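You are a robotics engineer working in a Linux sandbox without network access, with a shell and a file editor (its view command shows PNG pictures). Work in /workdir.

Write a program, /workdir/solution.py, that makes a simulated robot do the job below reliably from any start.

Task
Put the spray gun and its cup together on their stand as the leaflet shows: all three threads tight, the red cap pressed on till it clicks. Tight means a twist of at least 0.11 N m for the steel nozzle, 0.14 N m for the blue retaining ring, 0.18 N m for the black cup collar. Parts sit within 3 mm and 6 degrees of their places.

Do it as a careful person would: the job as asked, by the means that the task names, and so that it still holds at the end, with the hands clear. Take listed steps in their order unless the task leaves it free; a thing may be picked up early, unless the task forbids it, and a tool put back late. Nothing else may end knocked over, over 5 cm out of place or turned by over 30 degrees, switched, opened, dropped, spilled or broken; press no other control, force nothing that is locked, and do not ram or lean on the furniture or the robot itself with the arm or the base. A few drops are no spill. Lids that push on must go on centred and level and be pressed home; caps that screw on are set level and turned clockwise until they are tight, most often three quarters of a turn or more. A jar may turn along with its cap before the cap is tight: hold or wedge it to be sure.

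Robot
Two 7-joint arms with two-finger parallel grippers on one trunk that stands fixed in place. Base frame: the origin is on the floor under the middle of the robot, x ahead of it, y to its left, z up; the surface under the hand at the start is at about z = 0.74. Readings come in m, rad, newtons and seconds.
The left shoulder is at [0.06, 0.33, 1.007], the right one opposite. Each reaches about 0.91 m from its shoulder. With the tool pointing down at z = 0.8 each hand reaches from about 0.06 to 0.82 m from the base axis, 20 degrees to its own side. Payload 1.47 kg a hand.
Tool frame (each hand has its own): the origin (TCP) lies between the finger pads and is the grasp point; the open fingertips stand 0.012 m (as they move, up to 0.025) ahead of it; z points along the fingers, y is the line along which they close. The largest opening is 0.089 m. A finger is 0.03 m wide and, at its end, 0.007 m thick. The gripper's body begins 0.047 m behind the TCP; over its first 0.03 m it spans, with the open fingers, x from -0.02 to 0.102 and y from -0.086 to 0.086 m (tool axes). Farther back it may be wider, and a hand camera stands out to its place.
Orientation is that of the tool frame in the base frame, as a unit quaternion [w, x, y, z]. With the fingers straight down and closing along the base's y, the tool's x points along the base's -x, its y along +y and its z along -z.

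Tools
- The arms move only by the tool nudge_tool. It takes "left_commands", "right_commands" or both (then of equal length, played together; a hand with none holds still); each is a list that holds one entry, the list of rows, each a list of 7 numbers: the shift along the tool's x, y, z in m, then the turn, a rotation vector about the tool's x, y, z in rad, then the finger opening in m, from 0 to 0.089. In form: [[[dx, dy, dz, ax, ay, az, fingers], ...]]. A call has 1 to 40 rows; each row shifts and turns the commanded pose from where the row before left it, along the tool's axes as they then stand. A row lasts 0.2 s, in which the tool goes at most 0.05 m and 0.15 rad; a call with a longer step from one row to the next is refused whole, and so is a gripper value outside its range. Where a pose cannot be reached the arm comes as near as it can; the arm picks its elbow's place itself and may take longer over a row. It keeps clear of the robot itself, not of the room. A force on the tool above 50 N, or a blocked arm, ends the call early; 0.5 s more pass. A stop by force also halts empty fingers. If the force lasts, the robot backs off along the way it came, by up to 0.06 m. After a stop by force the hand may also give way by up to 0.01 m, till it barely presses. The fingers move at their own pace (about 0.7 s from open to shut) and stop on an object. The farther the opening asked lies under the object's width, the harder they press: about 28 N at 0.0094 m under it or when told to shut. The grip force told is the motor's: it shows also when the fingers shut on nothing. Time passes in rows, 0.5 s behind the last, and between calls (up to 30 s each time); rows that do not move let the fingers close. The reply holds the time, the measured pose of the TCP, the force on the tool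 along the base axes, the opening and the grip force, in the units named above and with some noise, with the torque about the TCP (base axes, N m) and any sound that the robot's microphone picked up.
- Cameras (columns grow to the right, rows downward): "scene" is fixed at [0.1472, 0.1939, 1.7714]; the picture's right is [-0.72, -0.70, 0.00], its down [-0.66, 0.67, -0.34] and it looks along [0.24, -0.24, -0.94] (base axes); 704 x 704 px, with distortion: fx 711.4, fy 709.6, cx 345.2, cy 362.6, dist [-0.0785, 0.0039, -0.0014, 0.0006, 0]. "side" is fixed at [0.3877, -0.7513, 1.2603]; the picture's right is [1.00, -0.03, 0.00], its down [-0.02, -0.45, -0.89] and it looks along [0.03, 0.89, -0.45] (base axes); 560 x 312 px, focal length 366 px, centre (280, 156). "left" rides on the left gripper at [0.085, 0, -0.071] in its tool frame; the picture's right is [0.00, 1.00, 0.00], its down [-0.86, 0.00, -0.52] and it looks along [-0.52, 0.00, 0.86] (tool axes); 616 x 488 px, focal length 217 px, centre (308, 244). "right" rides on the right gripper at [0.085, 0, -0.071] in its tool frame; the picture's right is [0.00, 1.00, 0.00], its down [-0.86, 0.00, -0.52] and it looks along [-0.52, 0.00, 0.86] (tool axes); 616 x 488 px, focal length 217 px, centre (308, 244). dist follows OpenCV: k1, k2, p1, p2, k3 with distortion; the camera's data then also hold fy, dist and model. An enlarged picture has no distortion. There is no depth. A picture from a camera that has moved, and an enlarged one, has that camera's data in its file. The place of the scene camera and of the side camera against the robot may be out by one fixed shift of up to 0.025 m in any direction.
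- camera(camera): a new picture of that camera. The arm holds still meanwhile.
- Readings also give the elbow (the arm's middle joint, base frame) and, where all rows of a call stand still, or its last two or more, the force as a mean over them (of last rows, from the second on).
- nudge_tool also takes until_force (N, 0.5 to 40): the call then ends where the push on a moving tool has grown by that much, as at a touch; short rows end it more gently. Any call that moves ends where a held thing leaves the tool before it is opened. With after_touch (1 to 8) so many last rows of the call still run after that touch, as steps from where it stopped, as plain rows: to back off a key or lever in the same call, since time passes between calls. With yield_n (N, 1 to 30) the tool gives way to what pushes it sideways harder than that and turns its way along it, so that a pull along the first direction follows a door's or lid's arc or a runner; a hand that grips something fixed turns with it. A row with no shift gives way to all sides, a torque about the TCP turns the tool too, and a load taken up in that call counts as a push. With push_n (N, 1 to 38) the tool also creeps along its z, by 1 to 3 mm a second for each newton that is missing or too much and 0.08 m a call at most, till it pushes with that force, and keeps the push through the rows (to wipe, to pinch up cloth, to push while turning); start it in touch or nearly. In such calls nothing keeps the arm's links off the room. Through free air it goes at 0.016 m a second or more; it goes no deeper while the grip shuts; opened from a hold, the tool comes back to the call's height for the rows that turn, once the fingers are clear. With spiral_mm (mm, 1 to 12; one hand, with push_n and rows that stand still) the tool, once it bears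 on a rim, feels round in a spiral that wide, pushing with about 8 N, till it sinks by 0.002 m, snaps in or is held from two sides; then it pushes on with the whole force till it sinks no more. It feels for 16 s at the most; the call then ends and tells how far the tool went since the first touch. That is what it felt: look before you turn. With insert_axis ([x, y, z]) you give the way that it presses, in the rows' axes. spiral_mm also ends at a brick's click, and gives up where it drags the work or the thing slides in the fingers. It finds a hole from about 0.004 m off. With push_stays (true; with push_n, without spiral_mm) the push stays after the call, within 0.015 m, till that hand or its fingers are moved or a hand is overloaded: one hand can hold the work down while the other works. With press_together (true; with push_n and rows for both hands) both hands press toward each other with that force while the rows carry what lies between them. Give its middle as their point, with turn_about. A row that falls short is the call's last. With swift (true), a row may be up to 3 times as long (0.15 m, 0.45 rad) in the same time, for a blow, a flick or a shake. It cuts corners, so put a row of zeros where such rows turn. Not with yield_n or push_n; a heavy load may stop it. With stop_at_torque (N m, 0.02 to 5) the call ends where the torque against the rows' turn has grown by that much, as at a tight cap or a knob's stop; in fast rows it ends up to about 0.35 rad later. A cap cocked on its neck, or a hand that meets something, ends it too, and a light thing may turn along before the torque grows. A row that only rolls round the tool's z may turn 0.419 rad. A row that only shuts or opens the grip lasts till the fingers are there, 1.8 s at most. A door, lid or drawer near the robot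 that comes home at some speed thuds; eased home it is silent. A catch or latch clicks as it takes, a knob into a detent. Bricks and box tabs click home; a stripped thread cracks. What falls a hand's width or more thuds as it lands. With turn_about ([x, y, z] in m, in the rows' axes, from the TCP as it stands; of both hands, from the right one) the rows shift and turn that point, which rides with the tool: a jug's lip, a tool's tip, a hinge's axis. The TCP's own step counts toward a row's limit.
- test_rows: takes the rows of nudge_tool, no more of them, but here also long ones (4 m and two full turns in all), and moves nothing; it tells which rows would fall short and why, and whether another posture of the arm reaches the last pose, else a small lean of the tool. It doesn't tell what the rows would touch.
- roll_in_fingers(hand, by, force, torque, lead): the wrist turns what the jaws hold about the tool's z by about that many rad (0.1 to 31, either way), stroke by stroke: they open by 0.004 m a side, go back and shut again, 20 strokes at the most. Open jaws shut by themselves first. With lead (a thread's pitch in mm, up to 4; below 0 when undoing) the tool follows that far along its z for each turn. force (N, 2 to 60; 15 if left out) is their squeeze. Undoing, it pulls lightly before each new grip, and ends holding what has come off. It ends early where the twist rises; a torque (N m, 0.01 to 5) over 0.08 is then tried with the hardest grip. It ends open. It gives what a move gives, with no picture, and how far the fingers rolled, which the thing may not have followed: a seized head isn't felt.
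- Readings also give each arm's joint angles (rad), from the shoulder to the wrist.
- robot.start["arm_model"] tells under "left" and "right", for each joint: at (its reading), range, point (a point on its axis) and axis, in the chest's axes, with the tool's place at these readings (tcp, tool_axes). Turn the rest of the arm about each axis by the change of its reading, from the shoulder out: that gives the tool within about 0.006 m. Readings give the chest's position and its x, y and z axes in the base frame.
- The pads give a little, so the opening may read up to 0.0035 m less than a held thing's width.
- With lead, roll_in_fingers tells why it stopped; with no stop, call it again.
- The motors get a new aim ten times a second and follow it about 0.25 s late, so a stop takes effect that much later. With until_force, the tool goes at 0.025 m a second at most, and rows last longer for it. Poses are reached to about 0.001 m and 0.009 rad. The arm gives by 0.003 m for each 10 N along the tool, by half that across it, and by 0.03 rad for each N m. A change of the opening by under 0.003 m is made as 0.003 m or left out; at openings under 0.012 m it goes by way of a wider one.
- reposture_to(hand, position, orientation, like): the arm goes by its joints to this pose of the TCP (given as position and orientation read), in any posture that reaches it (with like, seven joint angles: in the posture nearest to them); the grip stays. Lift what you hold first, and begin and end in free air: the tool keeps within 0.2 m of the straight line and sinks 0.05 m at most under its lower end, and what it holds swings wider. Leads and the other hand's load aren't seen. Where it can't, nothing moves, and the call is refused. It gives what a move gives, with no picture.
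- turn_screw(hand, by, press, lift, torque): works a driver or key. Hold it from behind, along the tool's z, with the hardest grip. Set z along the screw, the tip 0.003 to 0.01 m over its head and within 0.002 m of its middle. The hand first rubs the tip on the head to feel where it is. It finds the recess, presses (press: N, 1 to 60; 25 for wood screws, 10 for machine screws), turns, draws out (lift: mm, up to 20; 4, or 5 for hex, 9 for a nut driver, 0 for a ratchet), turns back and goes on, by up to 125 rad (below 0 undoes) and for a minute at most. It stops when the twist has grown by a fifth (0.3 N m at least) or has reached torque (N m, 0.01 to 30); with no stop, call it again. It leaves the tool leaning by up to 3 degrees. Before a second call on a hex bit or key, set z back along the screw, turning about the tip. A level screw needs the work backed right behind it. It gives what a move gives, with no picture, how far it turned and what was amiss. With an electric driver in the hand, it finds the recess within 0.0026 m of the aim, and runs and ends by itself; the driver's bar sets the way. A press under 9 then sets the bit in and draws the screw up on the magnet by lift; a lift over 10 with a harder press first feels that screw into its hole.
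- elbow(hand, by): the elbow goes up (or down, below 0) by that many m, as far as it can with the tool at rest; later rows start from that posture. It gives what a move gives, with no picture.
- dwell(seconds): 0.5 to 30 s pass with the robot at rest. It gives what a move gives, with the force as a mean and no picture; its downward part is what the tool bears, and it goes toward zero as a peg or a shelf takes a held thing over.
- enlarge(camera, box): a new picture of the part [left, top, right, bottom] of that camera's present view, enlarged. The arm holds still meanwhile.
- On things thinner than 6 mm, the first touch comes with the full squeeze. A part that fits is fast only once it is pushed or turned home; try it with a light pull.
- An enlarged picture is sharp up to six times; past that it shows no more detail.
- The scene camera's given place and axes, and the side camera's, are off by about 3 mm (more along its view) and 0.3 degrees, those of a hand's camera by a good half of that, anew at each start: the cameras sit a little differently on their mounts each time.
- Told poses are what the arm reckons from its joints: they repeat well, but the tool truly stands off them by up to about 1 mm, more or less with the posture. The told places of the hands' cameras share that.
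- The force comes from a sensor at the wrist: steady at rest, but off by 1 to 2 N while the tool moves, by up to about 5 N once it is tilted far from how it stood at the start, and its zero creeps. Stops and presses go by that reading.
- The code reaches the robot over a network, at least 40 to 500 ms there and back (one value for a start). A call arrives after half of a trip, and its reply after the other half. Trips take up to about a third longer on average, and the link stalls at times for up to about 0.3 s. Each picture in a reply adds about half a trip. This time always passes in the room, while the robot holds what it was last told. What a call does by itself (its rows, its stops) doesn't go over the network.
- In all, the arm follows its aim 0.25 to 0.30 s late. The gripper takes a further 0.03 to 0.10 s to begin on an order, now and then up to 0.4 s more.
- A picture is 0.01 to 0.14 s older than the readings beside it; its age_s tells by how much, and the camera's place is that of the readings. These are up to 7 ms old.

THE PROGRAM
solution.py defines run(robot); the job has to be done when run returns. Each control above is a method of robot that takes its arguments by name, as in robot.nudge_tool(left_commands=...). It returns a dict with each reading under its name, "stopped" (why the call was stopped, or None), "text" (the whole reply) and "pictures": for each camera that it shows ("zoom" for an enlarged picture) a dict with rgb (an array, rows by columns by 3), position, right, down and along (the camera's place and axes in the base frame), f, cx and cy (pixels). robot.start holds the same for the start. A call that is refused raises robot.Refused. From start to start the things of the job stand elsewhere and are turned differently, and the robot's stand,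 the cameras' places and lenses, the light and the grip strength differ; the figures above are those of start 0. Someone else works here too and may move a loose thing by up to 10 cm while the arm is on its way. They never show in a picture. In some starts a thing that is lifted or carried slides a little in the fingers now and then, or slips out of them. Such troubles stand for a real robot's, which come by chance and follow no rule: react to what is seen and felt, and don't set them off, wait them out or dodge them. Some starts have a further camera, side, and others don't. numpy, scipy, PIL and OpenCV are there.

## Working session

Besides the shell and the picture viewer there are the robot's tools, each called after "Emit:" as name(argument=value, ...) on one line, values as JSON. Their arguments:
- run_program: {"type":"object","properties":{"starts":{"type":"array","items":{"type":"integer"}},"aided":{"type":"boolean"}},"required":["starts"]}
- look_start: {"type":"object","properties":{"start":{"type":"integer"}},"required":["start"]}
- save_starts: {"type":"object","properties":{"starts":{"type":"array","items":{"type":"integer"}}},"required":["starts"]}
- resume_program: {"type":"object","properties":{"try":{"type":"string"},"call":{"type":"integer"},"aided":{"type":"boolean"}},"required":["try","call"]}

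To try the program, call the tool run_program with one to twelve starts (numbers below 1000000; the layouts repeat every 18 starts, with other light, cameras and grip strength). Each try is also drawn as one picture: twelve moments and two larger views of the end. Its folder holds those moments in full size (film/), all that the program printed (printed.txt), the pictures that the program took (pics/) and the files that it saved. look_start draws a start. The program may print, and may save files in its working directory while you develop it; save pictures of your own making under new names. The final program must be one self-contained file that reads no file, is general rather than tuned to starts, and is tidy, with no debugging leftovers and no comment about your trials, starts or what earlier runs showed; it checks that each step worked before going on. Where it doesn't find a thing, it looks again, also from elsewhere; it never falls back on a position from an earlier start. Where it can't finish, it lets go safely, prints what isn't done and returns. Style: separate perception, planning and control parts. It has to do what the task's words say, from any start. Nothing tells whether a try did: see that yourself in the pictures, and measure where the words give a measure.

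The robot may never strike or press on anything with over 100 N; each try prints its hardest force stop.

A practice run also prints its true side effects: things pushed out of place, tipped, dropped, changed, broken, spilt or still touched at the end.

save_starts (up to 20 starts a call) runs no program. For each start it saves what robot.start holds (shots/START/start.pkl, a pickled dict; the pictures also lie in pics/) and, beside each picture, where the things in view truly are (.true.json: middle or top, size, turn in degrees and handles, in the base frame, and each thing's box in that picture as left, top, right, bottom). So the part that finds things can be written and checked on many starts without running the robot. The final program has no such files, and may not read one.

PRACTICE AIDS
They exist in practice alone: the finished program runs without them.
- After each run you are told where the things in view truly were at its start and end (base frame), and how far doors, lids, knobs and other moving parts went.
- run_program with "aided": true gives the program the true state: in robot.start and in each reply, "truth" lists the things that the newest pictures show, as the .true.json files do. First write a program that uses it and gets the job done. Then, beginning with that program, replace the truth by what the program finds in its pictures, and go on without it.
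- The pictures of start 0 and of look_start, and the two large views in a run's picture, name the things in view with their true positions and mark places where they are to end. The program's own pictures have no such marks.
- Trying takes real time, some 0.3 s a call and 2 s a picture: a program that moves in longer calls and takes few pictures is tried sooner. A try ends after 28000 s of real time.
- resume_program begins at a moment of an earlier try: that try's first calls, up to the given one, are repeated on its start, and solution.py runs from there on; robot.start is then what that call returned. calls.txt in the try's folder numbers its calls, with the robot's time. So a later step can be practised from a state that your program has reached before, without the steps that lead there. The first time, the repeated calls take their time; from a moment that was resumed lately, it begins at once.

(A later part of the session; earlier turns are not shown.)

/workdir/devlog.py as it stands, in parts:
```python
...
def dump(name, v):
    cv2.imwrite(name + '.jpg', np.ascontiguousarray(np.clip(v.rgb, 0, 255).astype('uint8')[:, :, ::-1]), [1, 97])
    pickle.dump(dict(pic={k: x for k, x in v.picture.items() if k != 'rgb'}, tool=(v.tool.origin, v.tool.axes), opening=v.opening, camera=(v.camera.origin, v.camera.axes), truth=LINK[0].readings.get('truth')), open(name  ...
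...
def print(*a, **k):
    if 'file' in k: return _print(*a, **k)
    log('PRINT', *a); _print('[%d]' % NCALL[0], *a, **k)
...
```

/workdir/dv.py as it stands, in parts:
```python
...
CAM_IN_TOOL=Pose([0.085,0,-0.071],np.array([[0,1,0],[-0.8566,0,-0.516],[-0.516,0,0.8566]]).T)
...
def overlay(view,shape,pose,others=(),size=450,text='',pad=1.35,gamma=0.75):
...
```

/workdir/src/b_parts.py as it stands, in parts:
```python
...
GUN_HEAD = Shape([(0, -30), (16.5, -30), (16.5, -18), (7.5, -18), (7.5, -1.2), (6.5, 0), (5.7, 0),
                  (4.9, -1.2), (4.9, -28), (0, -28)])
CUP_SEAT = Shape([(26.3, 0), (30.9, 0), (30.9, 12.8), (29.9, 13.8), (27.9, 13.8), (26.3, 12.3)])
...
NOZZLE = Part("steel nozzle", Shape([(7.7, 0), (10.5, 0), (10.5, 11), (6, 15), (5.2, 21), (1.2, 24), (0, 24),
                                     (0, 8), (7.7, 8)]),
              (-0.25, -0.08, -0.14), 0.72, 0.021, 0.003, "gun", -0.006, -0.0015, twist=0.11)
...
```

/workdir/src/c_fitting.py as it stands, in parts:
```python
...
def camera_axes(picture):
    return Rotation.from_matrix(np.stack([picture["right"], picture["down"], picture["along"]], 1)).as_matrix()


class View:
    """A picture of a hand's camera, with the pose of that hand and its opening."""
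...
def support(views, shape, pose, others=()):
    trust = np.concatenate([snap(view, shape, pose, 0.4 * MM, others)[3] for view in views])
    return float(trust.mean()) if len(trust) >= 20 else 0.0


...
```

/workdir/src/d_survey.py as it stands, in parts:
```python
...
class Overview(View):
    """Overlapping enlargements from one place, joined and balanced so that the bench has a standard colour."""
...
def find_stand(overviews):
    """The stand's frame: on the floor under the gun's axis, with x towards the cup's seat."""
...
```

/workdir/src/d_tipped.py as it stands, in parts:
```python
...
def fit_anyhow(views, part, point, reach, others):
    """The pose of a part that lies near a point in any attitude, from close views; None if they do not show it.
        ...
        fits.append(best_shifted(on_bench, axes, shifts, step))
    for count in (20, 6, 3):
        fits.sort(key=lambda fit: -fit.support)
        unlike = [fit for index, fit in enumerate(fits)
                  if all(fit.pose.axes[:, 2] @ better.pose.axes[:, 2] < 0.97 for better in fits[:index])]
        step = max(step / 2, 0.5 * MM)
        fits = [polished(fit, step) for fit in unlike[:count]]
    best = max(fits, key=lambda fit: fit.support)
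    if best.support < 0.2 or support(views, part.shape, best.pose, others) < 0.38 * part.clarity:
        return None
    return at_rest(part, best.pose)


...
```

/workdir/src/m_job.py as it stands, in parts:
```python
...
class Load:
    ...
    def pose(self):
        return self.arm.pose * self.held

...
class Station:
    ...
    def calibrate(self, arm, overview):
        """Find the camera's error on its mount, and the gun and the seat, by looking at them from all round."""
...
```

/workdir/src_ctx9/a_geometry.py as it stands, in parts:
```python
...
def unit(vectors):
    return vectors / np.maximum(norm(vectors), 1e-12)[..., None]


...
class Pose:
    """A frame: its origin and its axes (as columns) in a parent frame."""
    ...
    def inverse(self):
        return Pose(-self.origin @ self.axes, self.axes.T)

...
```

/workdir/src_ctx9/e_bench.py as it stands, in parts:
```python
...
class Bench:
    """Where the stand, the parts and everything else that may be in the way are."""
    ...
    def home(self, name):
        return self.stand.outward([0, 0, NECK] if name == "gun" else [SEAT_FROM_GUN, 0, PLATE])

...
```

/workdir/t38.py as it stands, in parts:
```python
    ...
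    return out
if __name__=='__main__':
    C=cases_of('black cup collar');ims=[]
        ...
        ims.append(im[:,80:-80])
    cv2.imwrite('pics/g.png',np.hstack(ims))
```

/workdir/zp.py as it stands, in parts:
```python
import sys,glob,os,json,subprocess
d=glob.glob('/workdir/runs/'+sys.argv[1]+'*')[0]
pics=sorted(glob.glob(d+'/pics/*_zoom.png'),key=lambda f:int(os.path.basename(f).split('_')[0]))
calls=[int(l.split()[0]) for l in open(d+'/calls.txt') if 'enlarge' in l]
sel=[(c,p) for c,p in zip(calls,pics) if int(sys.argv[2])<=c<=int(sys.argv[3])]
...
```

```bash
cd /workdir && sed -n 1,255p src/m_job.py; sed -n 55,93p src/k_arm.py; sed -n 94,123p src/d_survey.py
```

```text
# =============================================================================
# Control: moving about the bench and keeping track of it
# =============================================================================

SURVEY_PLACES = {"left": (0.49, 0.22, 1.15), "right": (0.49, -0.14, 1.15)}
SURVEY_SHIFTS = ((0, 0, 0), (0.04, 0.04, 0), (0.06, -0.04, 0), (-0.03, 0.02, 0))
INSPECTION_ROLLS = (1.2, np.pi, 2 * np.pi - 1.2)
SWING_SAG = 0.05
PARKING_PLACES = {"left": (0.33, 0.42, 1.08), "right": (0.33, -0.42, 1.08)}


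@dataclass
class Load:
    """A part in a hand."""

    arm: Arm
    part: Part
    taken_at: Pose          # the tool's pose as the fingers closed
    gripped: Pose           # the part's pose in the tool's frame at that time
    width: float
    marks: Marks = None
    slide: float = 0.0

    @property
    def held(self):
        return self.gripped * Pose(-UP * self.slide)

    @property
    def tips(self):
        return self.held.inward([0, 0, fingertip_lead(self.width)])[2]

    @property
    def pose(self):
        return self.arm.pose * self.held

    def tool_for(self, pose):
        return pose * self.held.inverse()

    def look(self):
        return self.arm.look_at(self.pose.outward(self.part.middle), self.part.size + 0.008)


class Station:
    """Both arms at the bench: they look it over, fetch parts and set them down."""

    def __init__(self, robot):
        self.link = Link(robot)
        self.arms = [Arm(self.link, side) for side in ("left", "right")]
        self.reaches = [arm.reach for arm in self.arms]
        self.survey_shifts = cycle(SURVEY_SHIFTS)
        self.bench = None
        self.homes = {}         # the gun and the seat, as each arm reckons them
        self.load = None
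        self.doubted = {}       # parts that may not stand upright, with the places where they were last
        self.steepest = STEEPEST_RELEASE

    # ---- moving about ----

    def cross(self, arm, goal, hang=0.025):
        """Go to a pose by way of the travel height. Straight moves let the elbow drift out; a swing brings it up."""
        def above(pose, level):
            return [arm.reach.drawn_in(pose.at_height(level))] if pose.origin[2] < level - 3 * MM else []

        far = norm((goal.origin - arm.pose.origin)[:2]) > 0.05
        swings = arm.elbow_is_out or max(goal.tilt, arm.pose.tilt) > STEEP_LEAN or (far and self.load is None)
        level = TRAVEL + hang + SWING_SAG * swings
        for pose in above(arm.pose, level):
            arm.move(pose)
        if swings:
            arm.swing([*above(goal, level), goal][0])
        arm.move(*above(goal, TRAVEL + hang), goal)

    def hover(self, arm, point, roll):
        self.cross(arm, arm.reach.drawn_in(arm.reach.pose([*point[:2], TRAVEL + 0.025], roll)))

    def park(self, arm):
        place = PARKING_PLACES[arm.side]
        if norm(arm.pose.origin - place) > 0.02:
            self.cross(arm, arm.reach.pose(place, np.clip(arm.roll, ROLLS[0], ROLLS[-1])))

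    def other(self, arm):
        return self.arms[arm is self.arms[0]]

    def nearest_arm(self, point):
        return min(self.arms, key=lambda arm: norm(arm.reach.shoulder - point))

    # ---- looking the bench over ----

    def overviews(self):
        """A picture of the whole bench from each hand; each time from other places."""
        shift = next(self.survey_shifts)
        for arm in sorted(self.arms, key=lambda arm: arm.pose.origin[2]):
            self.cross(arm, Pose(SURVEY_PLACES[arm.side], TOOL_DOWN).shifted(shift))
        return [Overview(arm.tiles()) for arm in self.arms]

    def calibrate(self, arm, overview):
        """Find the camera's error on its mount, and the gun and the seat, by looking at them from all round."""
        self.park(self.other(arm))
        gun, seat = self.bench.home("gun"), self.bench.home("seat")
        views = [(overview, GUN_HEAD), (overview, CUP_SEAT)]
        rolls = np.linspace(0.6, 2 * np.pi - 0.6, 4)
        for roll in rolls if arm.roll < np.pi else rolls[::-1]:
            self.hover(arm, (gun + seat) / 2, roll)
            views += [(arm.look_at(gun - 0.01 * UP, 0.03), GUN_HEAD), (arm.look_at(seat, 0.045), CUP_SEAT)]
        result = calibrate(views, gun, seat)
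        if result is None:
            raise Trouble("the views of the stand do not agree")
        arm.mount_error, (gun, seat) = result
        self.homes[arm] = {"gun": gun, "seat": seat}

    def map_bench(self):
        overviews = self.overviews()
        stand = find_stand(overviews)
        if stand is None:
            raise Trouble("the stand was not found")
        self.bench = Bench(stand)
        for arm, overview in zip(self.arms, overviews):
            self.calibrate(arm, overview)
            overview.camera = overview.corrected(arm.mount_error)
        gun, seat = (np.mean([self.homes[arm][name] for arm in self.arms], axis=0) for name in ("gun", "seat"))
        self.bench.stand = Pose(gun * [1, 1, 0], turn(UP * np.arctan2(*(seat - gun)[1::-1])))
        self.bench.survey(overviews, LEAFLET_ORDER)
        if len(self.bench.loose) < len(LEAFLET_ORDER):
            self.survey()

    def survey(self):
        upright = [part for part in LEAFLET_ORDER if not self.bench.is_on_stand(part) and part not in self.doubted]
        self.bench.survey(self.overviews(), upright)

    def doubt(self, part, place):
        self.bench.loose.pop(part, None)
        self.doubted[part] = place

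    # ---- fetching a part ----

    def plan_grasp(self, part, foot, upright_only=False):
        return plan_grasp(part, foot, self.bench.home(part.home), self.bench.obstacles(part), self.reaches,
                          [arm.roll for arm in self.arms], upright_only)

    def sight(self, arm, part, views, slack):
        """Add a close view of a loose part and correct its place by it."""
        foot = self.bench.loose.pop(part).origin
        views.append(arm.look_at(foot + part.middle, part.size + slack))
        heights, others = self.bench.heights_for(part, foot), self.bench.solids_near(foot)
        fit = measure_part(views, part, Pose(foot), slack, heights, others)
        if fit is None:
            self.doubted[part] = foot
            raise Trouble(f"the {part.name} is not where it was")
        self.bench.loose[part] = fit.pose
        return fit.pose.origin

    def arm_with(self, reach):
        return self.arms[self.reaches.index(reach)]

    def take(self, part, grasp=None):
        """Pick a loose part up and lift it to the travel height."""
        foot = self.bench.loose[part].origin
        grasp = grasp or self.with_room(part, foot, lambda: self.plan_grasp(part, foot))
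        if grasp is None:
            self.doubt(part, foot)
            raise Trouble(f"there is no room for the fingers at the {part.name}")
        arm = self.arm_with(grasp.reach)
        self.park(self.other(arm))
        arm.asked_opening = grasp.opening
        self.cross(arm, grasp.gate(foot))
        views = []
        arm.move(grasp.near(self.sight(arm, part, views, 0.012)))
        foot = self.sight(arm, part, views, 0.004)
        self.close_on(arm, grasp, Pose(foot, turn(UP * horn_heading(views, Pose(foot))) if part is AIR_CAP else None))
        del self.bench.loose[part]
        arm.move(arm.pose.shifted(UP * 0.015), grasp.near(foot).shifted(UP * 0.005), grasp.gate(foot))

    def with_room(self, part, point, plan):
        """Plan a hold on a part; if there is no room for the fingers, set the loose parts next to it aside."""
        gaps = {other: norm((pose.origin - point)[:2]) - other.shape.radius - part.size
                for other, pose in self.bench.loose.items() if other is not part}
        hold = plan()
        for other in sorted(gaps, key=gaps.get):
            grasp = hold is None and gaps[other] < 0.03 and self.plan_grasp(other, self.bench.loose[other].origin)
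            if grasp:
                self.take(other, grasp)
                self.set_aside()
                hold = plan()
        return hold

    def close_on(self, arm, grasp, pose):
        """Go down round a part from the near pose and grip it."""
        part, foot = grasp.part, pose.origin
        arm.settle(grasp.near(foot), 1.5 * MM)
        if not arm.feel(grasp.holding(foot), 8, 5 * MM):
            arm.settle(grasp.holding(foot), (0.35 if part.twist else 0.6) * MM)
        if norm(arm.pose.origin - grasp.holding(foot).origin) < 2 * MM:
            arm.set_opening(part.width - SQUEEZE)
        if not (arm.grips and part.fits_between(arm.opening)):
            arm.set_opening(grasp.opening)
            arm.move(grasp.near(foot))
            raise Trouble(f"the fingers did not close on the {part.name}")
        self.load = Load(arm, part, arm.pose, arm.pose.inverse() * pose, part.width)
        self.load.gripped.origin[1] = 0
        self.load.marks = Marks(self.load.look(), part.shape, self.load.pose)

    def check_grip(self):
        if not (self.load.arm.grips and self.load.part.fits_between(self.load.arm.opening)):
            raise Trouble(f"the {self.load.part.name} has slipped")

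    def follow_slide(self):
        """See how far the held part has slid down in the fingers; tells whether it still hangs straight."""
        self.check_grip()
        load, view = self.load, self.load.look()
        slide, match = load.marks.slide(view)
        if match < 0.22:                # the marks fade against some backgrounds; its outline may still be seen
            return refine([view], load.part.shape, load.pose).support > 0.5
        load.slide = slide if abs(slide) > 0.8 * MM else 0.0
        return load.slide < (load.part.grip_top - load.part.tips) / 2

    # ---- setting it down ----

    def carry(self, pose):
        hang = max(self.load.arm.pose.origin[2] - self.load.pose.origin[2], 0.025)
        self.cross(self.load.arm, self.load.tool_for(pose), hang)

    def let_go(self):
        """Open the hand and draw it clear of the part."""
        arm, part = self.load.arm, self.load.part
        arm.set_opening(part.width + 2 * FINGER_GAP)
        self.load = None
        arm.back_off(part.shape.height - part.tips + 0.016)

    def set_aside(self):
        """Put the held part down on a free place of the bench, on its foot if the hand can turn it so far.

        If there is no such place, it goes back to where it was taken, and the hand leans less from then on.
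        """
        load, arm, part = self.load, self.load.arm, self.load.part
        release = plan_release(part, load.held, load.width, self.steepest)
        obstacles = self.bench.obstacles()
        for spot in free_spots(part, self.bench, arm.reach):
            tool = plan_setting_down(part, load.held, release, spot, obstacles, arm.reach, arm.roll)
            if tool and self.plan_grasp(part, spot, upright_only=True):
                break
        else:
            tool, release = load.taken_at, replace(release, opening=load.width + 0.008, stands=False)
            self.steepest = max(self.steepest - 0.4, STEEP_LEAN)
        self.cross(arm, tool.shifted(UP * 0.025), max(release.height, 0.025))
        arm.feel(tool.shifted(-UP * 0.005), 3)
        arm.set_opening(release.opening)
        if release.stands:
            self.bench.loose[part] = Pose([*load.pose.origin[:2], BENCH])
        else:
            self.doubted[part] = load.pose.outward(part.middle)
        self.load = None
        arm.move(arm.reach.drawn_in(arm.pose.shifted(UP * (part.shape.height + 0.02))))

    def grips(self):
        return self.reading("finger_force") > 4 and self.opening > 1.5 * MM

    @property
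    def twist(self):
        return float(self.reading("torque")[2])

    @property
    def elbow_is_out(self):
        return abs(self.reading("joint angles")[2]) > 0.8

    @property
    def roll(self):
        """The wrist's roll, with the whole turns taken from its joint."""
        by_joint = np.pi + self.reading("joint angles")[6] * (1 if self.side == "right" else -1)
        return by_joint + wrap(self.reach.roll_of(self.pose) - by_joint)

    # ---- pictures ----

    def _view(self, picture):
        """The camera's place is reckoned from the tool's, so that both share the arm's error."""
        placed = {**picture, "position": self.pose.outward(self.camera_in_tool.origin)}
        return View(placed, self.pose, self.opening, self.mount_error)

    def enlarge(self, centre, width):
        """An enlarged picture of the part of the camera's view that is so many pixels wide."""
        size = np.array(self.lens["rgb"].shape[1::-1])
        half = size * np.clip(width / size[0], 1 / 6, 1) / 2
        centre = np.clip(centre, half, size - half)
        box = np.round(np.concatenate([centre - half, centre + half])).astype(int).tolist()
        return self._view(self.link.call("enlarge", camera=self.side, box=box)["pictures"]["zoom"])

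    def look_at(self, point, radius):
        """An enlarged picture of a ball in space."""
        local = (self.pose * self.camera_in_tool).inward(point)
        depth = max(local[2], 0.03)
        centre = np.array([self.lens["cx"], self.lens["cy"]]) + self.lens["f"] * local[:2] / depth
        return self.enlarge(centre, 2.6 * self.lens["f"] * radius * norm(local) / depth ** 2)



def calibrate(views, gun, seat):
    """A camera's error on its mount and the places of the gun and the seat, from views all round them.

    The places are roughly known; each view comes with the shape to look for. Returns None unless the views agree.
    """
    def places(values):
        neck = gun + [*values[6:8], 0]
        return {GUN_HEAD: neck, CUP_SEAT: neck + SEAT_FROM_GUN * heading(bearing + values[8]) + UP * (seat - gun)}

    def misfit(values):
        gaps = [np.cross(ray, view.corrected(values[:6]).inward(places(values)[shape])) for view, shape, ray in rays]
        return np.concatenate([np.ravel(gaps) / (0.3 * MM), values[:3] / 0.004, values[3:6] / 0.006])

    values, bearing = np.zeros(9), np.arctan2(*(seat - gun)[1::-1])
    for reach, loss in ((0.010, "soft_l1"), (0.003, "soft_l1"), (0.002, "cauchy")):
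        rays = []
        for view, shape in views:
            view.camera = view.corrected(values[:6])
            fit = locate([view], shape, Pose(places(values)[shape]), reach)
            if fit.support > 0.35:
                rays.append((view, shape, unit(view.camera.inward(fit.pose.origin))))
        if min(sum(shape is sought for _, shape, _ in rays) for sought in (GUN_HEAD, CUP_SEAT)) < 3:
            return None
        values = least_squares(misfit, values, x_scale=MM, loss=loss).x
    agreed = np.median(norm(misfit(values)[:-6].reshape(-1, 3))) < 1.5
    return (values[:6], list(places(values).values())) if agreed else None
```

```bash
cd /workdir && cat > t43.py <<'EOF'
# offline: inspections from the pictures of any run
from dv import *
import json,os,re,time
def zooms(run):
    d='/workdir/runs/'+run
    pics=sorted(glob.glob(d+'/pics/*_zoom.png'),key=lambda f:int(os.path.basename(f).split('_')[0]))
    L=[l.split() for l in open(d+'/calls.txt')]
    calls=[int(l[0]) for l in L if l[-1]=='enlarge']
    return dict(zip(calls,pics)),{int(l[0]):(float(l[1]),l[-1]) for l in L}
def zv(f,opening=0.03,err=np.zeros(6)):
    p=json.load(open(f[:-3]+'json'));p={k:np.array(v) if isinstance(v,list) else v for k,v in p.items()}
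    p['rgb']=cv2.imread(f)[:,:,::-1].copy()
    cam=Pose(p['position'],camera_axes(p))
    return View(p,cam*CAM_IN_TOOL.inverse(),opening,err)
def mount(run):
    f=f'/workdir/runs/{run}/mount.pkl'
    if os.path.exists(f): return pickle.load(open(f,'rb'))
    Z,C=zooms(run);cs=sorted(Z);out={}
    ov=[Overview([zv(Z[c],0.0887) for c in cs[k:k+4]]) for k in (0,4)]
    b=Bench(find_stand(ov));gun,seat=b.home('gun'),b.home('seat')
    for side,o,k in (('left',ov[0],8),('right',ov[1],16)):
        views=[(o,GUN_HEAD),(o,CUP_SEAT)]+[(zv(Z[c],0.0887),(GUN_HEAD,CUP_SEAT)[i%2]) for i,c in enumerate(cs[k:k+8])]
        out[side]=calibrate(views,gun,seat)[0]
    out['stand']=(b.stand.origin,b.stand.axes)
    pickle.dump(out,open(f,'wb'));return out
def triples(run):
    Z,C=zooms(run)
    return [(c-4,c-2,c) for c in Z if c>45 and c-2 in Z and c-4 in Z and c-1 not in Z and c-3 not in Z and c+1 in C and C[c+1][0]-C[c][0]>14 and C[c][0]-C[c-4][0]>7]
def aim(views):
    A=np.zeros((3,3));b=np.zeros(3)
    for v in views:
        r=v.camera.axes@unit(np.append((v.size/2-v.centre)/v.focal,1));P=np.eye(3)-np.outer(r,r);A+=P;b+=P@v.camera.origin
    return np.linalg.solve(A,b)
def case(run,tr):
    Z,C=zooms(run);m=mount(run)
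    p=aim([zv(Z[c]) for c in tr]);side='left' if p[1]>0 else 'right'
    views=[zv(Z[c],0.03,m[side]) for c in tr]
    return views,p
if __name__=='__main__':
    run='047_start251';print(mount(run));print(triples(run))
    src=open('src/d_tipped.py').read().replace("    if best.support < 0.2 or","    print('best',best.support,support(views, part.shape, best.pose, others)/part.clarity,best.pose.origin*1000,np.degrees(best.pose.tilt));globals()['LAST']=best\n    if best.support < 0.2 or")
    exec(src);ims=[]
    for tr in triples(run)[1:4]:
        views,p=case(run,tr);t=time.time();r=fit_anyhow(views,NOZZLE,p,0.02,[]);print(tr,p*1000,r is not None,time.time()-t)
        ims.append(np.hstack([overlay(v,NOZZLE.shape,LAST.pose,size=380,pad=1.8) for v in views]))
    cv2.imwrite('pics/g.png',np.vstack(ims))
EOF
python3 t43.py; nproc
```

```text
{'left': array([-0., -0.,  0., -0., -0., -0.]), 'right': array([-0.,  0., -0., -0., -0., -0.]), 'stand': (array([0.52, 0.  , 0.  ]), array([[ 0., -1.,  0.],
       [ 1.,  0.,  0.],
       [ 0.,  0.,  1.]]))}
[(165, 167, 169), (216, 218, 220), (226, 228, 230), (236, 238, 240), (267, 269, 271), (275, 277, 279), (283, 285, 287), (291, 293, 295), (308, 310, 312), (339, 341, 343), (345, 347, 349), (351, 353, 355), (373, 375, 377), (383, 385, 387), (391, 393, 395), (401, 403, 405), (423, 425, 427), (431, 433, 435), (441, 443, 445), (451, 453, 455)]
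best 0.22361734280637657 0.7241361565835842 [ 688.56 -141.08  751.08] 89.63829128083776
(216, 218, 220) [ 681.93 -144.43  757.04] True 42.81704044342041
best 0.14323803584916045 0.3599089599989063 [561.03   2.45 751.76] 74.49448850396509
(226, 228, 230) [558.26   3.85 754.11] False 41.667670488357544
best 0.13555896202094336 0.34258276727899434 [372.62 -31.54 761.6 ] 74.89668713829026
(236, 238, 240) [365.83 -31.75 756.41] False 40.97439885139465
2
```

View /workdir/pics/g.png

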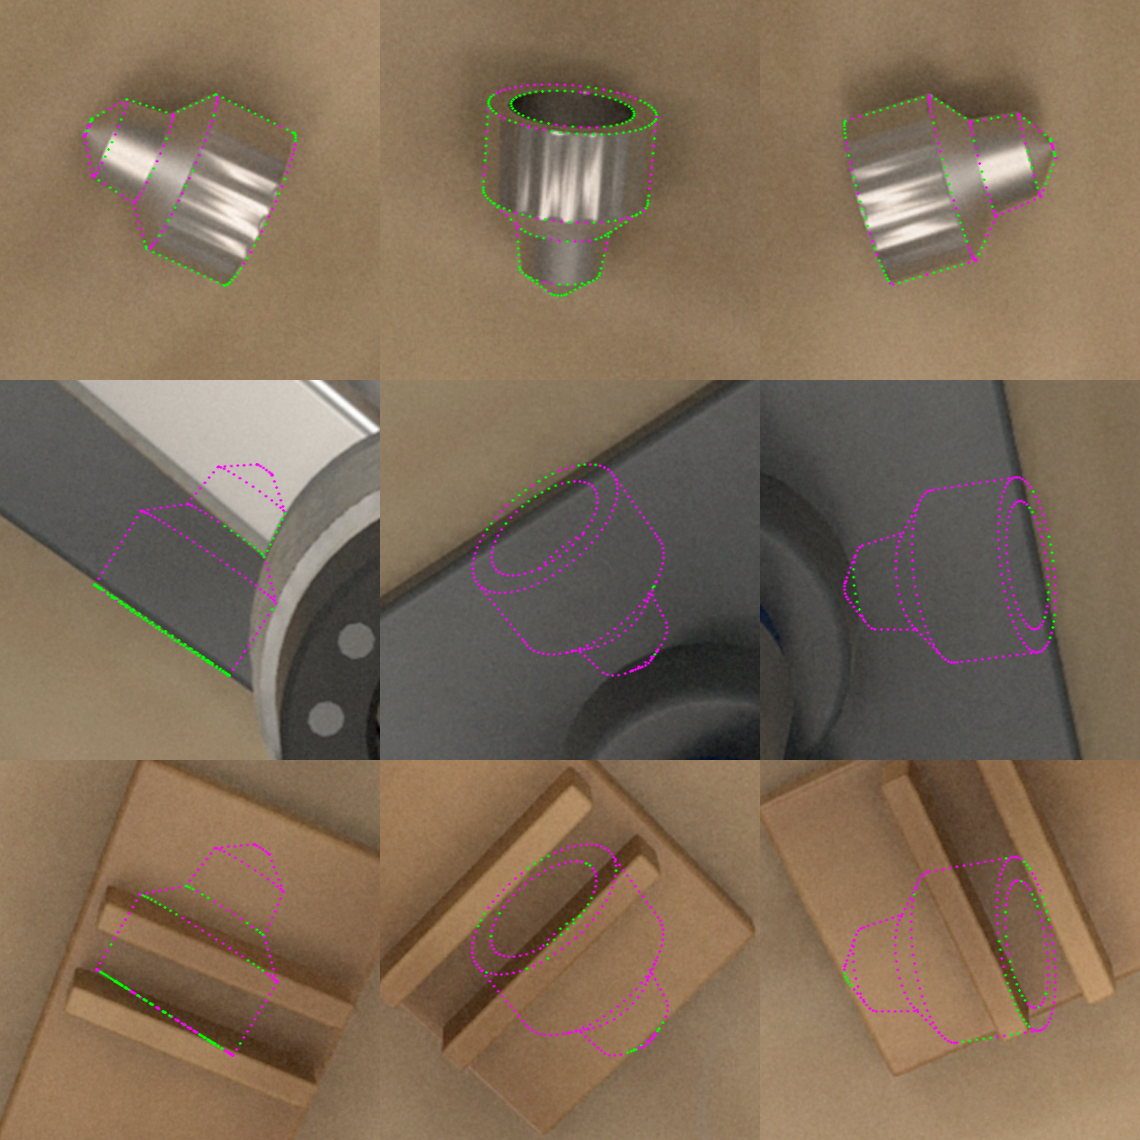

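```bash
cd /workdir && cat > t44.py <<'EOF'
from t43 import *
import t43,dv
from multiprocessing import Pool
src=open('src/d_tipped.py').read().replace("    if best.support < 0.2 or","    globals()['LAST']=(best,support(views, part.shape, best.pose, others)/part.clarity)\n    if best.support < 0.2 or")
exec(src)
def job(a):
    run,tr,name,d=a;part=globals()[name];cv2.setNumThreads(1)
    views,p=case(run,tr);r=fit_anyhow(views,part,p+d,0.02,[]);b,s=LAST
    im=np.hstack([overlay(v,part.shape,b.pose,size=200,pad=1.8,text=f'{tr[0]} {b.support:.2f} {s:.2f}' if i==0 else '') for i,v in enumerate(views)])
    print(run,tr,name,(p*1000).round(),round(b.support,3),round(s,2),(b.pose.origin*1000).round(),round(np.degrees(b.pose.tilt)),flush=True)
    return im
if __name__=='__main__':
    run='047_start251';T=triples(run)
    jobs=[(run,T[1],'NOZZLE',np.array([.0007,.0007,0])),(run,T[3],'NOZZLE',np.array([.0007,.0007,0]))]+[(run,t,'NOZZLE',np.zeros(3)) for t in T[4:]]
    with Pool(2) as P: ims=P.map(job,jobs,1)
    ims+=[ims[0]*0]*(-len(ims)%3)
    cv2.imwrite('pics/g.png',np.vstack([np.hstack(ims[i:i+3]) for i in range(0,len(ims),3)]))
EOF
OMP_NUM_THREADS=1 OPENBLAS_NUM_THREADS=1 timeout 570 python3 t44.py
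```

```text
047_start251 (216, 218, 220) NOZZLE [ 682. -144.  757.] 0.124 0.36 [ 677. -133.  753.] 70
047_start251 (236, 238, 240) NOZZLE [366. -32. 756.] 0.259 0.5 [374. -37. 752.] 77
047_start251 (267, 269, 271) NOZZLE [368. -32. 756.] 0.151 0.47 [387. -10. 750.] 87
047_start251 (275, 277, 279) NOZZLE [558. -97. 755.] 0.193 0.5 [ 550. -124.  754.] 73
047_start251 (283, 285, 287) NOZZLE [558. -36. 755.] 0.138 0.39 [562. -17. 750.] 87
047_start251 (291, 293, 295) NOZZLE [371. -24. 755.] 0.222 0.38 [361. -37. 753.] 76
047_start251 (308, 310, 312) NOZZLE [347. -29. 755.] 0.25 0.41 [362. -36. 760.] 76
047_start251 (339, 341, 343) NOZZLE [778. 438. 753.] 0.198 0.4 [753. 456. 769.] 73
047_start251 (345, 347, 349) NOZZLE [808. 445. 753.] 0.132 0.35 [820. 437. 750.] 89
047_start251 (351, 353, 355) NOZZLE [838. 454. 753.] 0.148 0.35 [821. 473. 751.] 90
047_start251 (373, 375, 377) NOZZLE [366.  22. 753.] 0.196 0.49 [367.   2. 749.] 87
047_start251 (383, 385, 387) NOZZLE [ 682. -144.  756.] 0.164 0.43 [ 678. -137.  752.] 72
047_start251 (391, 393, 395) NOZZLE [366. -32. 756.] 0.146 0.46 [387. -13. 750.] 87
047_start251 (401, 403, 405) NOZZLE [520.   4. 753.] 0.204 0.45 [535. -10. 769.] 72
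047_start251 (423, 425, 427) NOZZLE [560. -60. 756.] 0.158 0.4 [560. -78. 755.] 76
047_start251 (431, 433, 435) NOZZLE [ 550. -122.  755.] 0.179 0.46 [ 550. -125.  752.] 78
047_start251 (441, 443, 445) NOZZLE [541.  30. 754.] 0.156 0.43 [562.  11. 751.] 89
047_start251 (451, 453, 455) NOZZLE [524.  -9. 754.] 0.162 0.4 [503. -28. 768.] 82
```

View /workdir/pics/g.png

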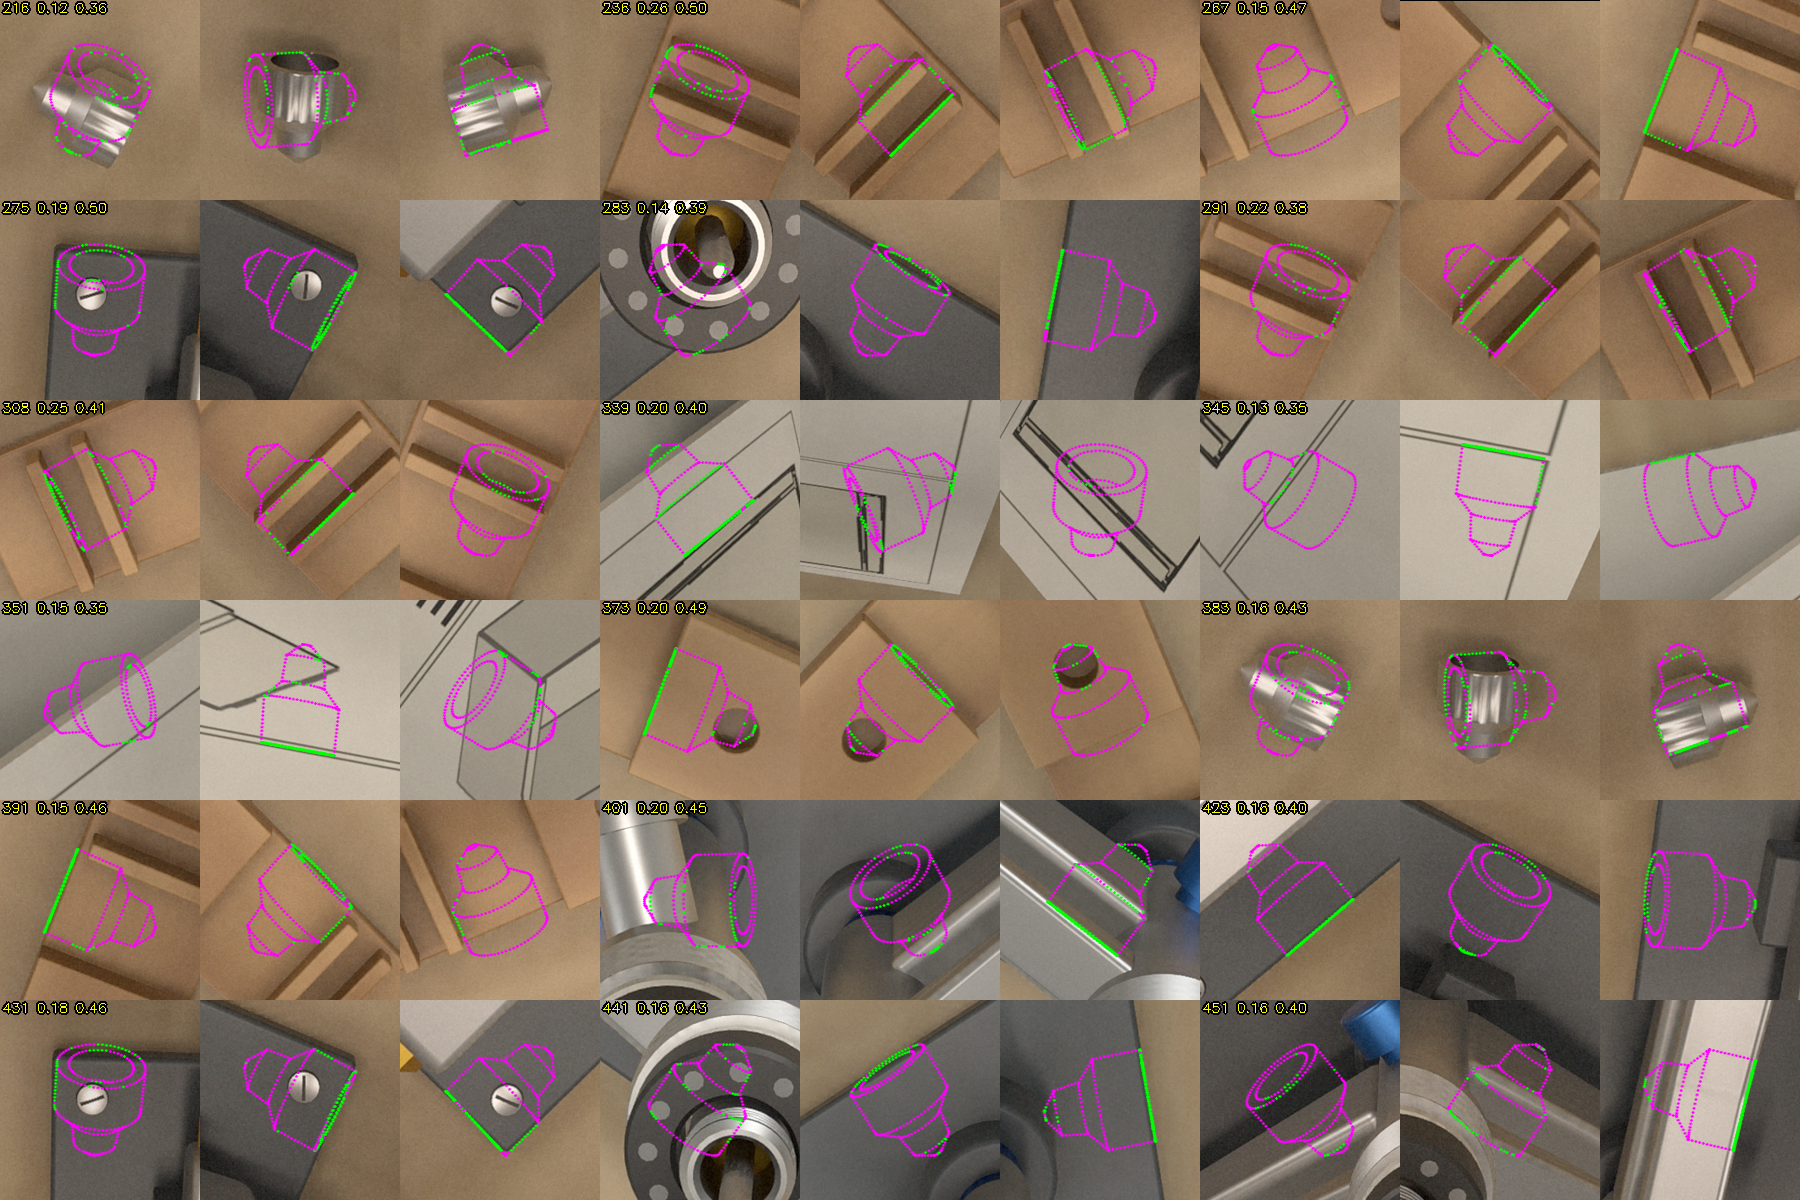

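```bash
cd /workdir
cp -r src src_ctx11; cat > t45.py <<'EOF'
from t43 import *
out=[]
for d in sorted(glob.glob('runs/03[3-9]_*')+glob.glob('runs/04[0-7]_*')):
    run=os.path.basename(d)
    try: T=triples(run)
    except Exception as e: print(run,'ERR',e);continue
    if T and run!='047_start251': print(run,[t[0] for t in T],'log' if os.path.exists(d+'/log.txt') else '')
EOF
python3 t45.py; grep -h -i "inspect\|anyhow" runs/037_start17*/log.txt | head -8 | cut -c1-220; grep -n "class Shape" -A75 src/a_geometry.py
```

```text
033_start144 [188] log
033_start146 [408, 485, 495, 517, 548, 570] log
033_start147 [245, 253, 261, 283, 291, 299, 321, 331, 341, 363, 369, 391, 397, 405, 427, 435, 443] log
033_start150 [135, 233, 470] log
033_start152 [108, 130, 152, 174, 196, 218] log
034_start156 [73, 126, 162, 201, 249, 288] log
034_start157 [77, 131, 153, 207, 231, 278, 314, 349, 386, 408, 447] log
034_start158 [80, 135, 172, 211, 248, 301] log
034_start159 [75, 114, 163, 193, 240, 294, 331] log
034_start160 [84, 90, 96, 104, 138, 146, 152, 162, 184, 192, 202, 255, 278, 350, 360, 382, 390, 400, 410, 432, 470, 480, 490, 512, 522, 532, 540, 562, 572, 582, 621, 675] log
034_start161 [77, 131, 186, 223, 273, 296, 357, 382] log
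034_start162 [75, 128, 186, 223] log
034_start163 [77, 129, 186, 240, 321, 358] log
036_start152 [99] log
037_start171 [91] log
037_start174 [234] log
037_start176 [281] log
037_start177 [342] log
037_start178 [339] log
037_start179 [253] log
039_start201 [137] 
039_start202 [158, 180] 
039_start203 [133] 
039_start204 [167, 197, 223, 249] 
039_start207 [360, 380, 397, 416, 434, 454, 471, 505, 527, 551, 722, 739, 756, 773, 790, 821, 838, 855, 872, 889, 906, 923, 951, 968, 985, 1002, 1019, 1054, 1071, 1103, 1120, 1137, 1154, 1171, 1188, 1205] 
039_start209 [119] 
039_start211 [257] 
041_start213 [105, 330] log
041_start215 [152] log
041_start218 [154, 180] log
043_start227 [280] 
043_start229 [141, 351] 
043_start230 [150] 
043_start232 [100] 
043_start233 [134, 299] 
043_start236 [220, 318, 350, 376] 
047_start238 [167] 
047_start240 [225, 244, 403] 
047_start241 [170, 192, 283, 305, 328] 
[95]   anyhow paint needle v091 v093 v095 at [440.2, -73.7, 748.0] score 0.00 sup 0.53 tilt 0 mid [440.2, -70.4, 777.5] true ([-0.2, 0.4, -2.5], 0)
[238]   anyhow grey outer cup v234 v236 v238 at [486.9, 255.3, 748.0] score 0.00 sup 0.68 tilt 0 mid [482.9, 250.3, 771.9] true ([-0.9, -0.3, 0.1], 0)
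[285]   anyhow green strainer v281 v283 v285 at [491.4, 332.7, 748.0] score 0.00 sup 0.81 tilt 0 mid [492.8, 332.2, 751.0] true ([0.2, 0.8, 0.0], 0)
[346]   anyhow black cup collar v342 v344 v346 at [665.0, 301.9, 748.0] score 0.00 sup 0.70 tilt 0 mid [680.9, 315.7, 747.8] true ([1.1, -0.7, 0.1], 0)
[343]   anyhow black cup collar v339 v341 v343 at [447.3, 235.5, 748.0] score 0.00 sup 0.63 tilt 0 mid [432.7, 242.7, 747.8] true ([0.3, 0.3, 0.1], 0)
[257]   anyhow white cup liner v253 v255 v257 at [455.6, 321.2, 748.0] score 0.00 sup 0.63 tilt 0 mid [454.7, 318.7, 768.9] true ([0.3, -0.7, 0.1], 0)
85:class Shape:
86-    """A solid of revolution, given by its closed (radius, height) outline in mm."""
87-
88-    CELL = 0.1 * MM
89-
90-    def __init__(self, outline):
91-        self.outline = np.array(outline, float) * MM
92-        self.radius, self.height = self.outline.max(axis=0)
93-        self.low = self.outline[:, 1].min()
94-        cells = np.round((self.outline - [0, self.low]) / self.CELL).astype(np.int32)
95-        section = np.zeros((cells[:, 1].max() + 3, cells[:, 0].max() + 3), np.uint8)
96-        cv2.fillPoly(section, [cells], 1)
97-        self.section = cv2.erode(section, np.ones((3, 3), np.uint8)).astype(bool)
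98-
99-    @property
100-    def profile(self):
101-        """Points (radius, height) all along each side of the outline."""
102-        return np.linspace(self.outline, np.roll(self.outline, -1, axis=0), 200, axis=1)
103-
104-    def inner_points(self, count):
105-        """Points that are spread evenly through the solid."""
106-        rows, columns = np.nonzero(self.section)
107-        volume = np.cumsum(columns + 0.5)
108-        chosen = np.searchsorted(volume, (np.arange(count) + 0.5) / count * volume[-1])
109-        radii, angles = columns[chosen] * self.CELL, np.arange(count) * GOLDEN_ANGLE
110-        return np.stack([radii * np.cos(angles), radii * np.sin(angles), rows[chosen] * self.CELL + self.low], 1)
111-
112-    def skin(self, count):
113-        """Points that are spread evenly over the surface."""
114-        profile = self.profile
115-        area = np.cumsum(profile[..., 0] * norm(profile[:, -1:] - profile[:, :1]))
116-        radii, heights = profile.reshape(-1, 2)[np.searchsorted(area, (np.arange(count) + 0.5) / count * area[-1])].T
117-        angles = np.arange(count) * GOLDEN_ANGLE
118-        return np.stack([radii * np.cos(angles), radii * np.sin(angles), heights], 1)
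119-
120-    def rims(self, spacing=3 * MM):
121-        """Points on the circles that the outline's corners sweep."""
122-        return np.array([r * heading(angle) + z * UP for r, z in self.outline
123-                         for angle in np.linspace(0, 2 * np.pi, int(2 * np.pi * r / spacing) + 2)])
124-
125-    def hang(self, axes):
126-        """How far the solid reaches below its origin when it has these axes."""
127-        return float((self.outline @ [norm(axes[2, :2]), -axes[2, 2]]).max())
128-
129-    @cached_property
130-    def resting_tilts(self):
131-        """The tilts at which the solid lies on one of the longer sides of its hull."""
132-        hull = cv2.convexHull(np.float32([*self.outline, *self.outline * [-1, 1]]))[:, 0]
133-        sides = np.roll(hull, -1, axis=0) - hull
134-        return np.arccos(unit(sides)[norm(sides) > 6 * MM, 0])
135-
136-    def hides(self, points, eye):
137-        """Which points does the solid hide from the eye? All in the solid's frame."""
138-        steps = np.arange(0.4 * MM, 2 * self.radius + self.height - self.low, 0.5 * MM)
139-        along = points[:, None] + unit(eye - points)[:, None] * steps[:, None]
140-        rows = np.round((along[..., 2] - self.low) / self.CELL).astype(int)
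141-        columns = np.round(norm(along[..., :2]) / self.CELL).astype(int)
142-        last_row, last_column = np.array(self.section.shape) - 1
143-        inside = self.section[np.clip(rows, 0, last_row), np.minimum(columns, last_column)]
144-        return (inside & (rows > 0)).any(axis=1)
145-
146-    def edges(self, eye, spacing=MM):
147-        """Points and directions of the creases and contours that the eye can see."""
148-        points, directions = [], []
149-        bearing, distance = np.arctan2(eye[1], eye[0]), max(norm(eye[:2]), 1e-6)
150-        for (r, z), (next_r, next_z) in zip(self.outline, np.roll(self.outline, -1, axis=0)):
151-            if r > 0:
152-                angles = np.linspace(0, 2 * np.pi, max(16, int(2 * np.pi * r / spacing)), endpoint=False)
153-                c, s = np.cos(angles), np.sin(angles)
154-                points.append(np.stack([r * c, r * s, np.full_like(c, z)], 1))
155-                directions.append(np.stack([-s, c, 0 * c], 1))
156-            if next_z - z > 2 * MM and r > 0:
157-                cosine = (r + (next_r - r) / (next_z - z) * (eye[2] - z)) / distance
158-                for angle in bearing + np.arccos(cosine) * np.array([-1, 1]) if abs(cosine) < 1 else []:
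159-                    start, end = r * heading(angle) + z * UP, next_r * heading(angle) + next_z * UP
160-                    shares = np.linspace(0, 1, max(3, int(norm(end - start) / spacing) + 2))[1:-1, None]
```

```bash
cd /workdir && grep -H "anyhow" runs/03[3-9]_*/log.txt runs/04*/log.txt | sed -E 's#runs/([^/]*)/log.txt:\[[0-9]+\] +anyhow #\1|#; s/ v([0-9]+) v[0-9]+ v[0-9]+ at \[[^]]*\]/|\1|/; s/score [-0-9.]+ //; s/ mid \[[^]]*\]//' | awk -F'|' '{split($2,a," "); printf "%s %s %s %s\n", substr($1,1,3) substr($1,10), a[length(a)], $3, $4}' | sed 's/true //; s/sup //; s/, /,/g' | grep -v "^033147\|^034160" | paste - - | cut -c1-150
cat > t46.py <<'EOF'
from t43 import *
ims=[]
for d in sorted(glob.glob('runs/039_*')+glob.glob('runs/043_*')+glob.glob('runs/047_*')):
    run=os.path.basename(d)
    if run in('047_start251','039_start207'): continue
    Z,C=zooms(run)
    for t in triples(run):
        im=cv2.imread(Z[t[0]]);h,w=im.shape[:2];k=int(h*.36);im=cv2.resize(im[h//2-k:h//2+k,w//2-k:w//2+k],(130,130),interpolation=cv2.INTER_AREA)
        cv2.putText(im,f'{run[-3:]}:{t[0]}',(2,11),0,.4,(0,255,255));ims.append(im)
ims+=[ims[0]*0]*(-len(ims)%10)
cv2.imwrite('pics/g.png',np.vstack([np.hstack(ims[i:i+10]) for i in range(0,len(ims),10)]))
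EOF
python3 t46.py
```

```text
033144 cap 188  0.71 tilt 0 ([0.1,-0.8,-0.3],0)	033146 cap 408  0.90 tilt 1 ([0.3,-0.2,-0.4],0)
033146 cap 485  ([520.0,110.0,756.0],0)	033146 cap 495  0.30 tilt 101 ([124.5,135.5,4.0],0)
033146 cap 517  0.46 tilt 84 ([124.3,139.5,4.3],0)	033146 cap 548  0.38 tilt 102 ([118.3,134.0,4.0],0)
033146 cap 570  0.57 tilt 82 ([118.8,138.9,4.1],0)	033150 ring 135  0.76 tilt 0 ([-0.2,-0.2,0.2],0)
033150 cap 233  0.55 tilt 97 ([-1.1,-0.5,-0.1],95)	033150 collar 470  0.71 tilt 0 ([1.2,-0.2,-0.1],0)
033152 needle 108  0.50 tilt 87 ([0.6,-0.6,-0.9],90)	033152 needle 130  0.53 tilt 89 ([0.6,-0.4,0.2],90)
033152 needle 152  0.56 tilt 91 ([0.6,-0.5,0.4],90)	033152 needle 174  0.47 tilt 91 ([1.1,-0.4,0.4],90)
033152 needle 196  0.62 tilt 89 ([0.6,-0.4,0.1],90)	033152 needle 218  0.41 tilt 88 ([1.1,-0.4,-0.3],90)
034156 spring 073  0.36 tilt 91 ([-0.4,-0.6,0.1],90)	034156 needle 126  0.49 tilt 0 ([-0.5,0.1,-2.5],0)
034156 cap 162  0.76 tilt 0 ([0.2,-0.0,-0.3],0)	034156 strainer 201  0.73 tilt 0 ([-1.4,-0.1,0.0],0)
034156 lid 249  0.85 tilt 0 ([-1.3,0.1,0.0],0)	034156 cap 288  0.71 tilt 89 ([-0.2,0.3,0.1],90)
034157 spring 077  0.49 tilt 86 ([-0.1,0.1,-0.1],90)	034157 needle 131  0.67 tilt 89 ([0.4,0.2,0.4],90)
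034157 needle 153  0.67 tilt 90 ([0.1,0.4,0.5],90)	034157 nozzle 207  0.71 tilt 118 ([-0.1,0.4,0.1],118)
034157 nozzle 231  0.62 tilt 89 ([0.5,-0.2,0.4],90)	034157 cap 278  0.77 tilt 0 ([-0.5,-0.0,-0.3],0)
034157 cap 314  0.80 tilt 0 ([-0.2,-0.4,-0.3],0)	034157 liner 349  0.68 tilt 86 ([-0.0,0.4,-0.7],87)
034157 liner 386  0.72 tilt 86 ([-0.0,0.3,-0.7],87)	034157 liner 408  0.70 tilt 87 ([-0.0,0.3,-1.0],87)
034157 lid 447  0.85 tilt 0 ([0.1,-0.0,0.0],0)	034158 needle 080  0.43 tilt 70 ([-1.0,0.6,-0.0],71)
034158 ring 135  0.74 tilt 1 ([-0.5,0.7,-0.3],0)	034158 nozzle 172  0.66 tilt 0 ([-0.4,1.0,0.0],0)
034158 ring 211  0.67 tilt 0 ([-0.4,-0.1,-0.1],0)	034158 cup 248  0.61 tilt 89 ([-1.2,1.1,-0.9],90)
034158 lid 301  0.83 tilt 0 ([-0.9,1.0,0.0],0)	034159 needle 075  0.51 tilt 0 ([1.0,-0.4,-2.6],0)
034159 nozzle 114  0.80 tilt 0 ([-0.3,-0.7,0.0],0)	034159 cup 163  0.65 tilt 89 ([0.5,-0.4,0.1],90)
034159 cup 193  0.64 tilt 89 ([0.5,-0.4,0.1],90)	034159 liner 240  0.77 tilt 86 ([1.1,-0.0,-0.7],87)
034159 strainer 294  0.85 tilt 0 ([0.4,-0.4,0.0],0)	034159 lid 331  0.84 tilt 0 ([-0.4,0.2,0.0],0)
034161 spring 077  0.32 tilt 86 ([-1.2,0.6,-0.3],90)	034161 nozzle 131  0.64 tilt 118 ([-0.9,-0.7,0.1],118)
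034161 ring 186  0.66 tilt 1 ([-1.4,-0.5,-0.3],0)	034161 lid 223  0.83 tilt 0 ([-0.0,-0.1,0.0],0)
034161 collar 273  0.61 tilt 178 ([-0.1,0.0,-0.4],180)	034161 collar 296  0.51 tilt 90 ([0.3,-0.6,0.2],90)
034161 cap 357  0.81 tilt 180 ([-0.2,-0.3,-0.2],180)	034161 cap 382  0.63 tilt 91 ([-0.1,-0.0,-0.0],90)
034162 needle 075  0.57 tilt 89 ([-0.5,-0.0,0.3],90)	034162 cap 128  0.58 tilt 93 ([-0.1,-0.3,-0.4],95)
034162 ring 186  0.61 tilt 1 ([0.3,0.3,-0.3],0)	034162 cup 223  0.57 tilt 89 ([-0.3,0.3,0.0],90)
034163 spring 077  0.29 tilt 87 ([1.0,-0.3,-0.1],90)	034163 needle 129  0.43 tilt 11 ([-0.5,-0.9,-1.8],12)
034163 nozzle 186  0.55 tilt 118 ([0.5,-0.6,0.1],118)	034163 liner 240  0.66 tilt 86 ([0.1,-0.3,-0.7],87)
034163 liner 265  0.65 tilt 86 ([0.8,0.0,-0.7],87)	034163 strainer 321  0.69 tilt 0 ([-0.7,-0.5,0.0],0)
034163 cap 358  0.76 tilt 178 ([0.1,-0.1,-0.4],180)	036152 needle 082  0.55 tilt 90 ([0.6,-0.4,0.5],90)
036152 needle 094  0.45 tilt 90 ([1.1,-0.4,0.5],90)	036152 needle 121  0.49 tilt 90 ([0.3,-1.1,0.5],90)
036152 needle 143  0.63 tilt 90 ([0.7,-0.4,0.5],90)	036152 needle 171  0.58 tilt 90 ([0.6,-0.0,0.5],90)
036152 needle 192  0.75 tilt 0 ([0.8,-1.2,-0.5],0)	037171 needle 091  0.53 tilt 0 ([-0.2,0.4,-2.5],0)
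037174 cup 234  0.68 tilt 0 ([-0.9,-0.3,0.1],0)	037176 strainer 281  0.81 tilt 0 ([0.2,0.8,0.0],0)
037177 collar 342  0.70 tilt 0 ([1.1,-0.7,0.1],0)	037178 collar 339  0.63 tilt 0 ([0.3,0.3,0.1],0)
037179 liner 253  0.63 tilt 0 ([0.3,-0.7,0.1],0)	041213 needle 105  0.80 tilt 0 ([0.7,-0.4,-0.5],0)
041213 strainer 330  0.78 tilt 0 ([1.1,-1.0,0.0],0)	041215 nozzle 152  0.72 tilt 0 ([-0.6,-1.0,0.0],0)
041218 ring 154  0.74 tilt 14 ([-0.4,-0.2,0.6],16)	041218 ring 180  0.87 tilt 0 ([-0.1,-0.2,0.2],0)
```

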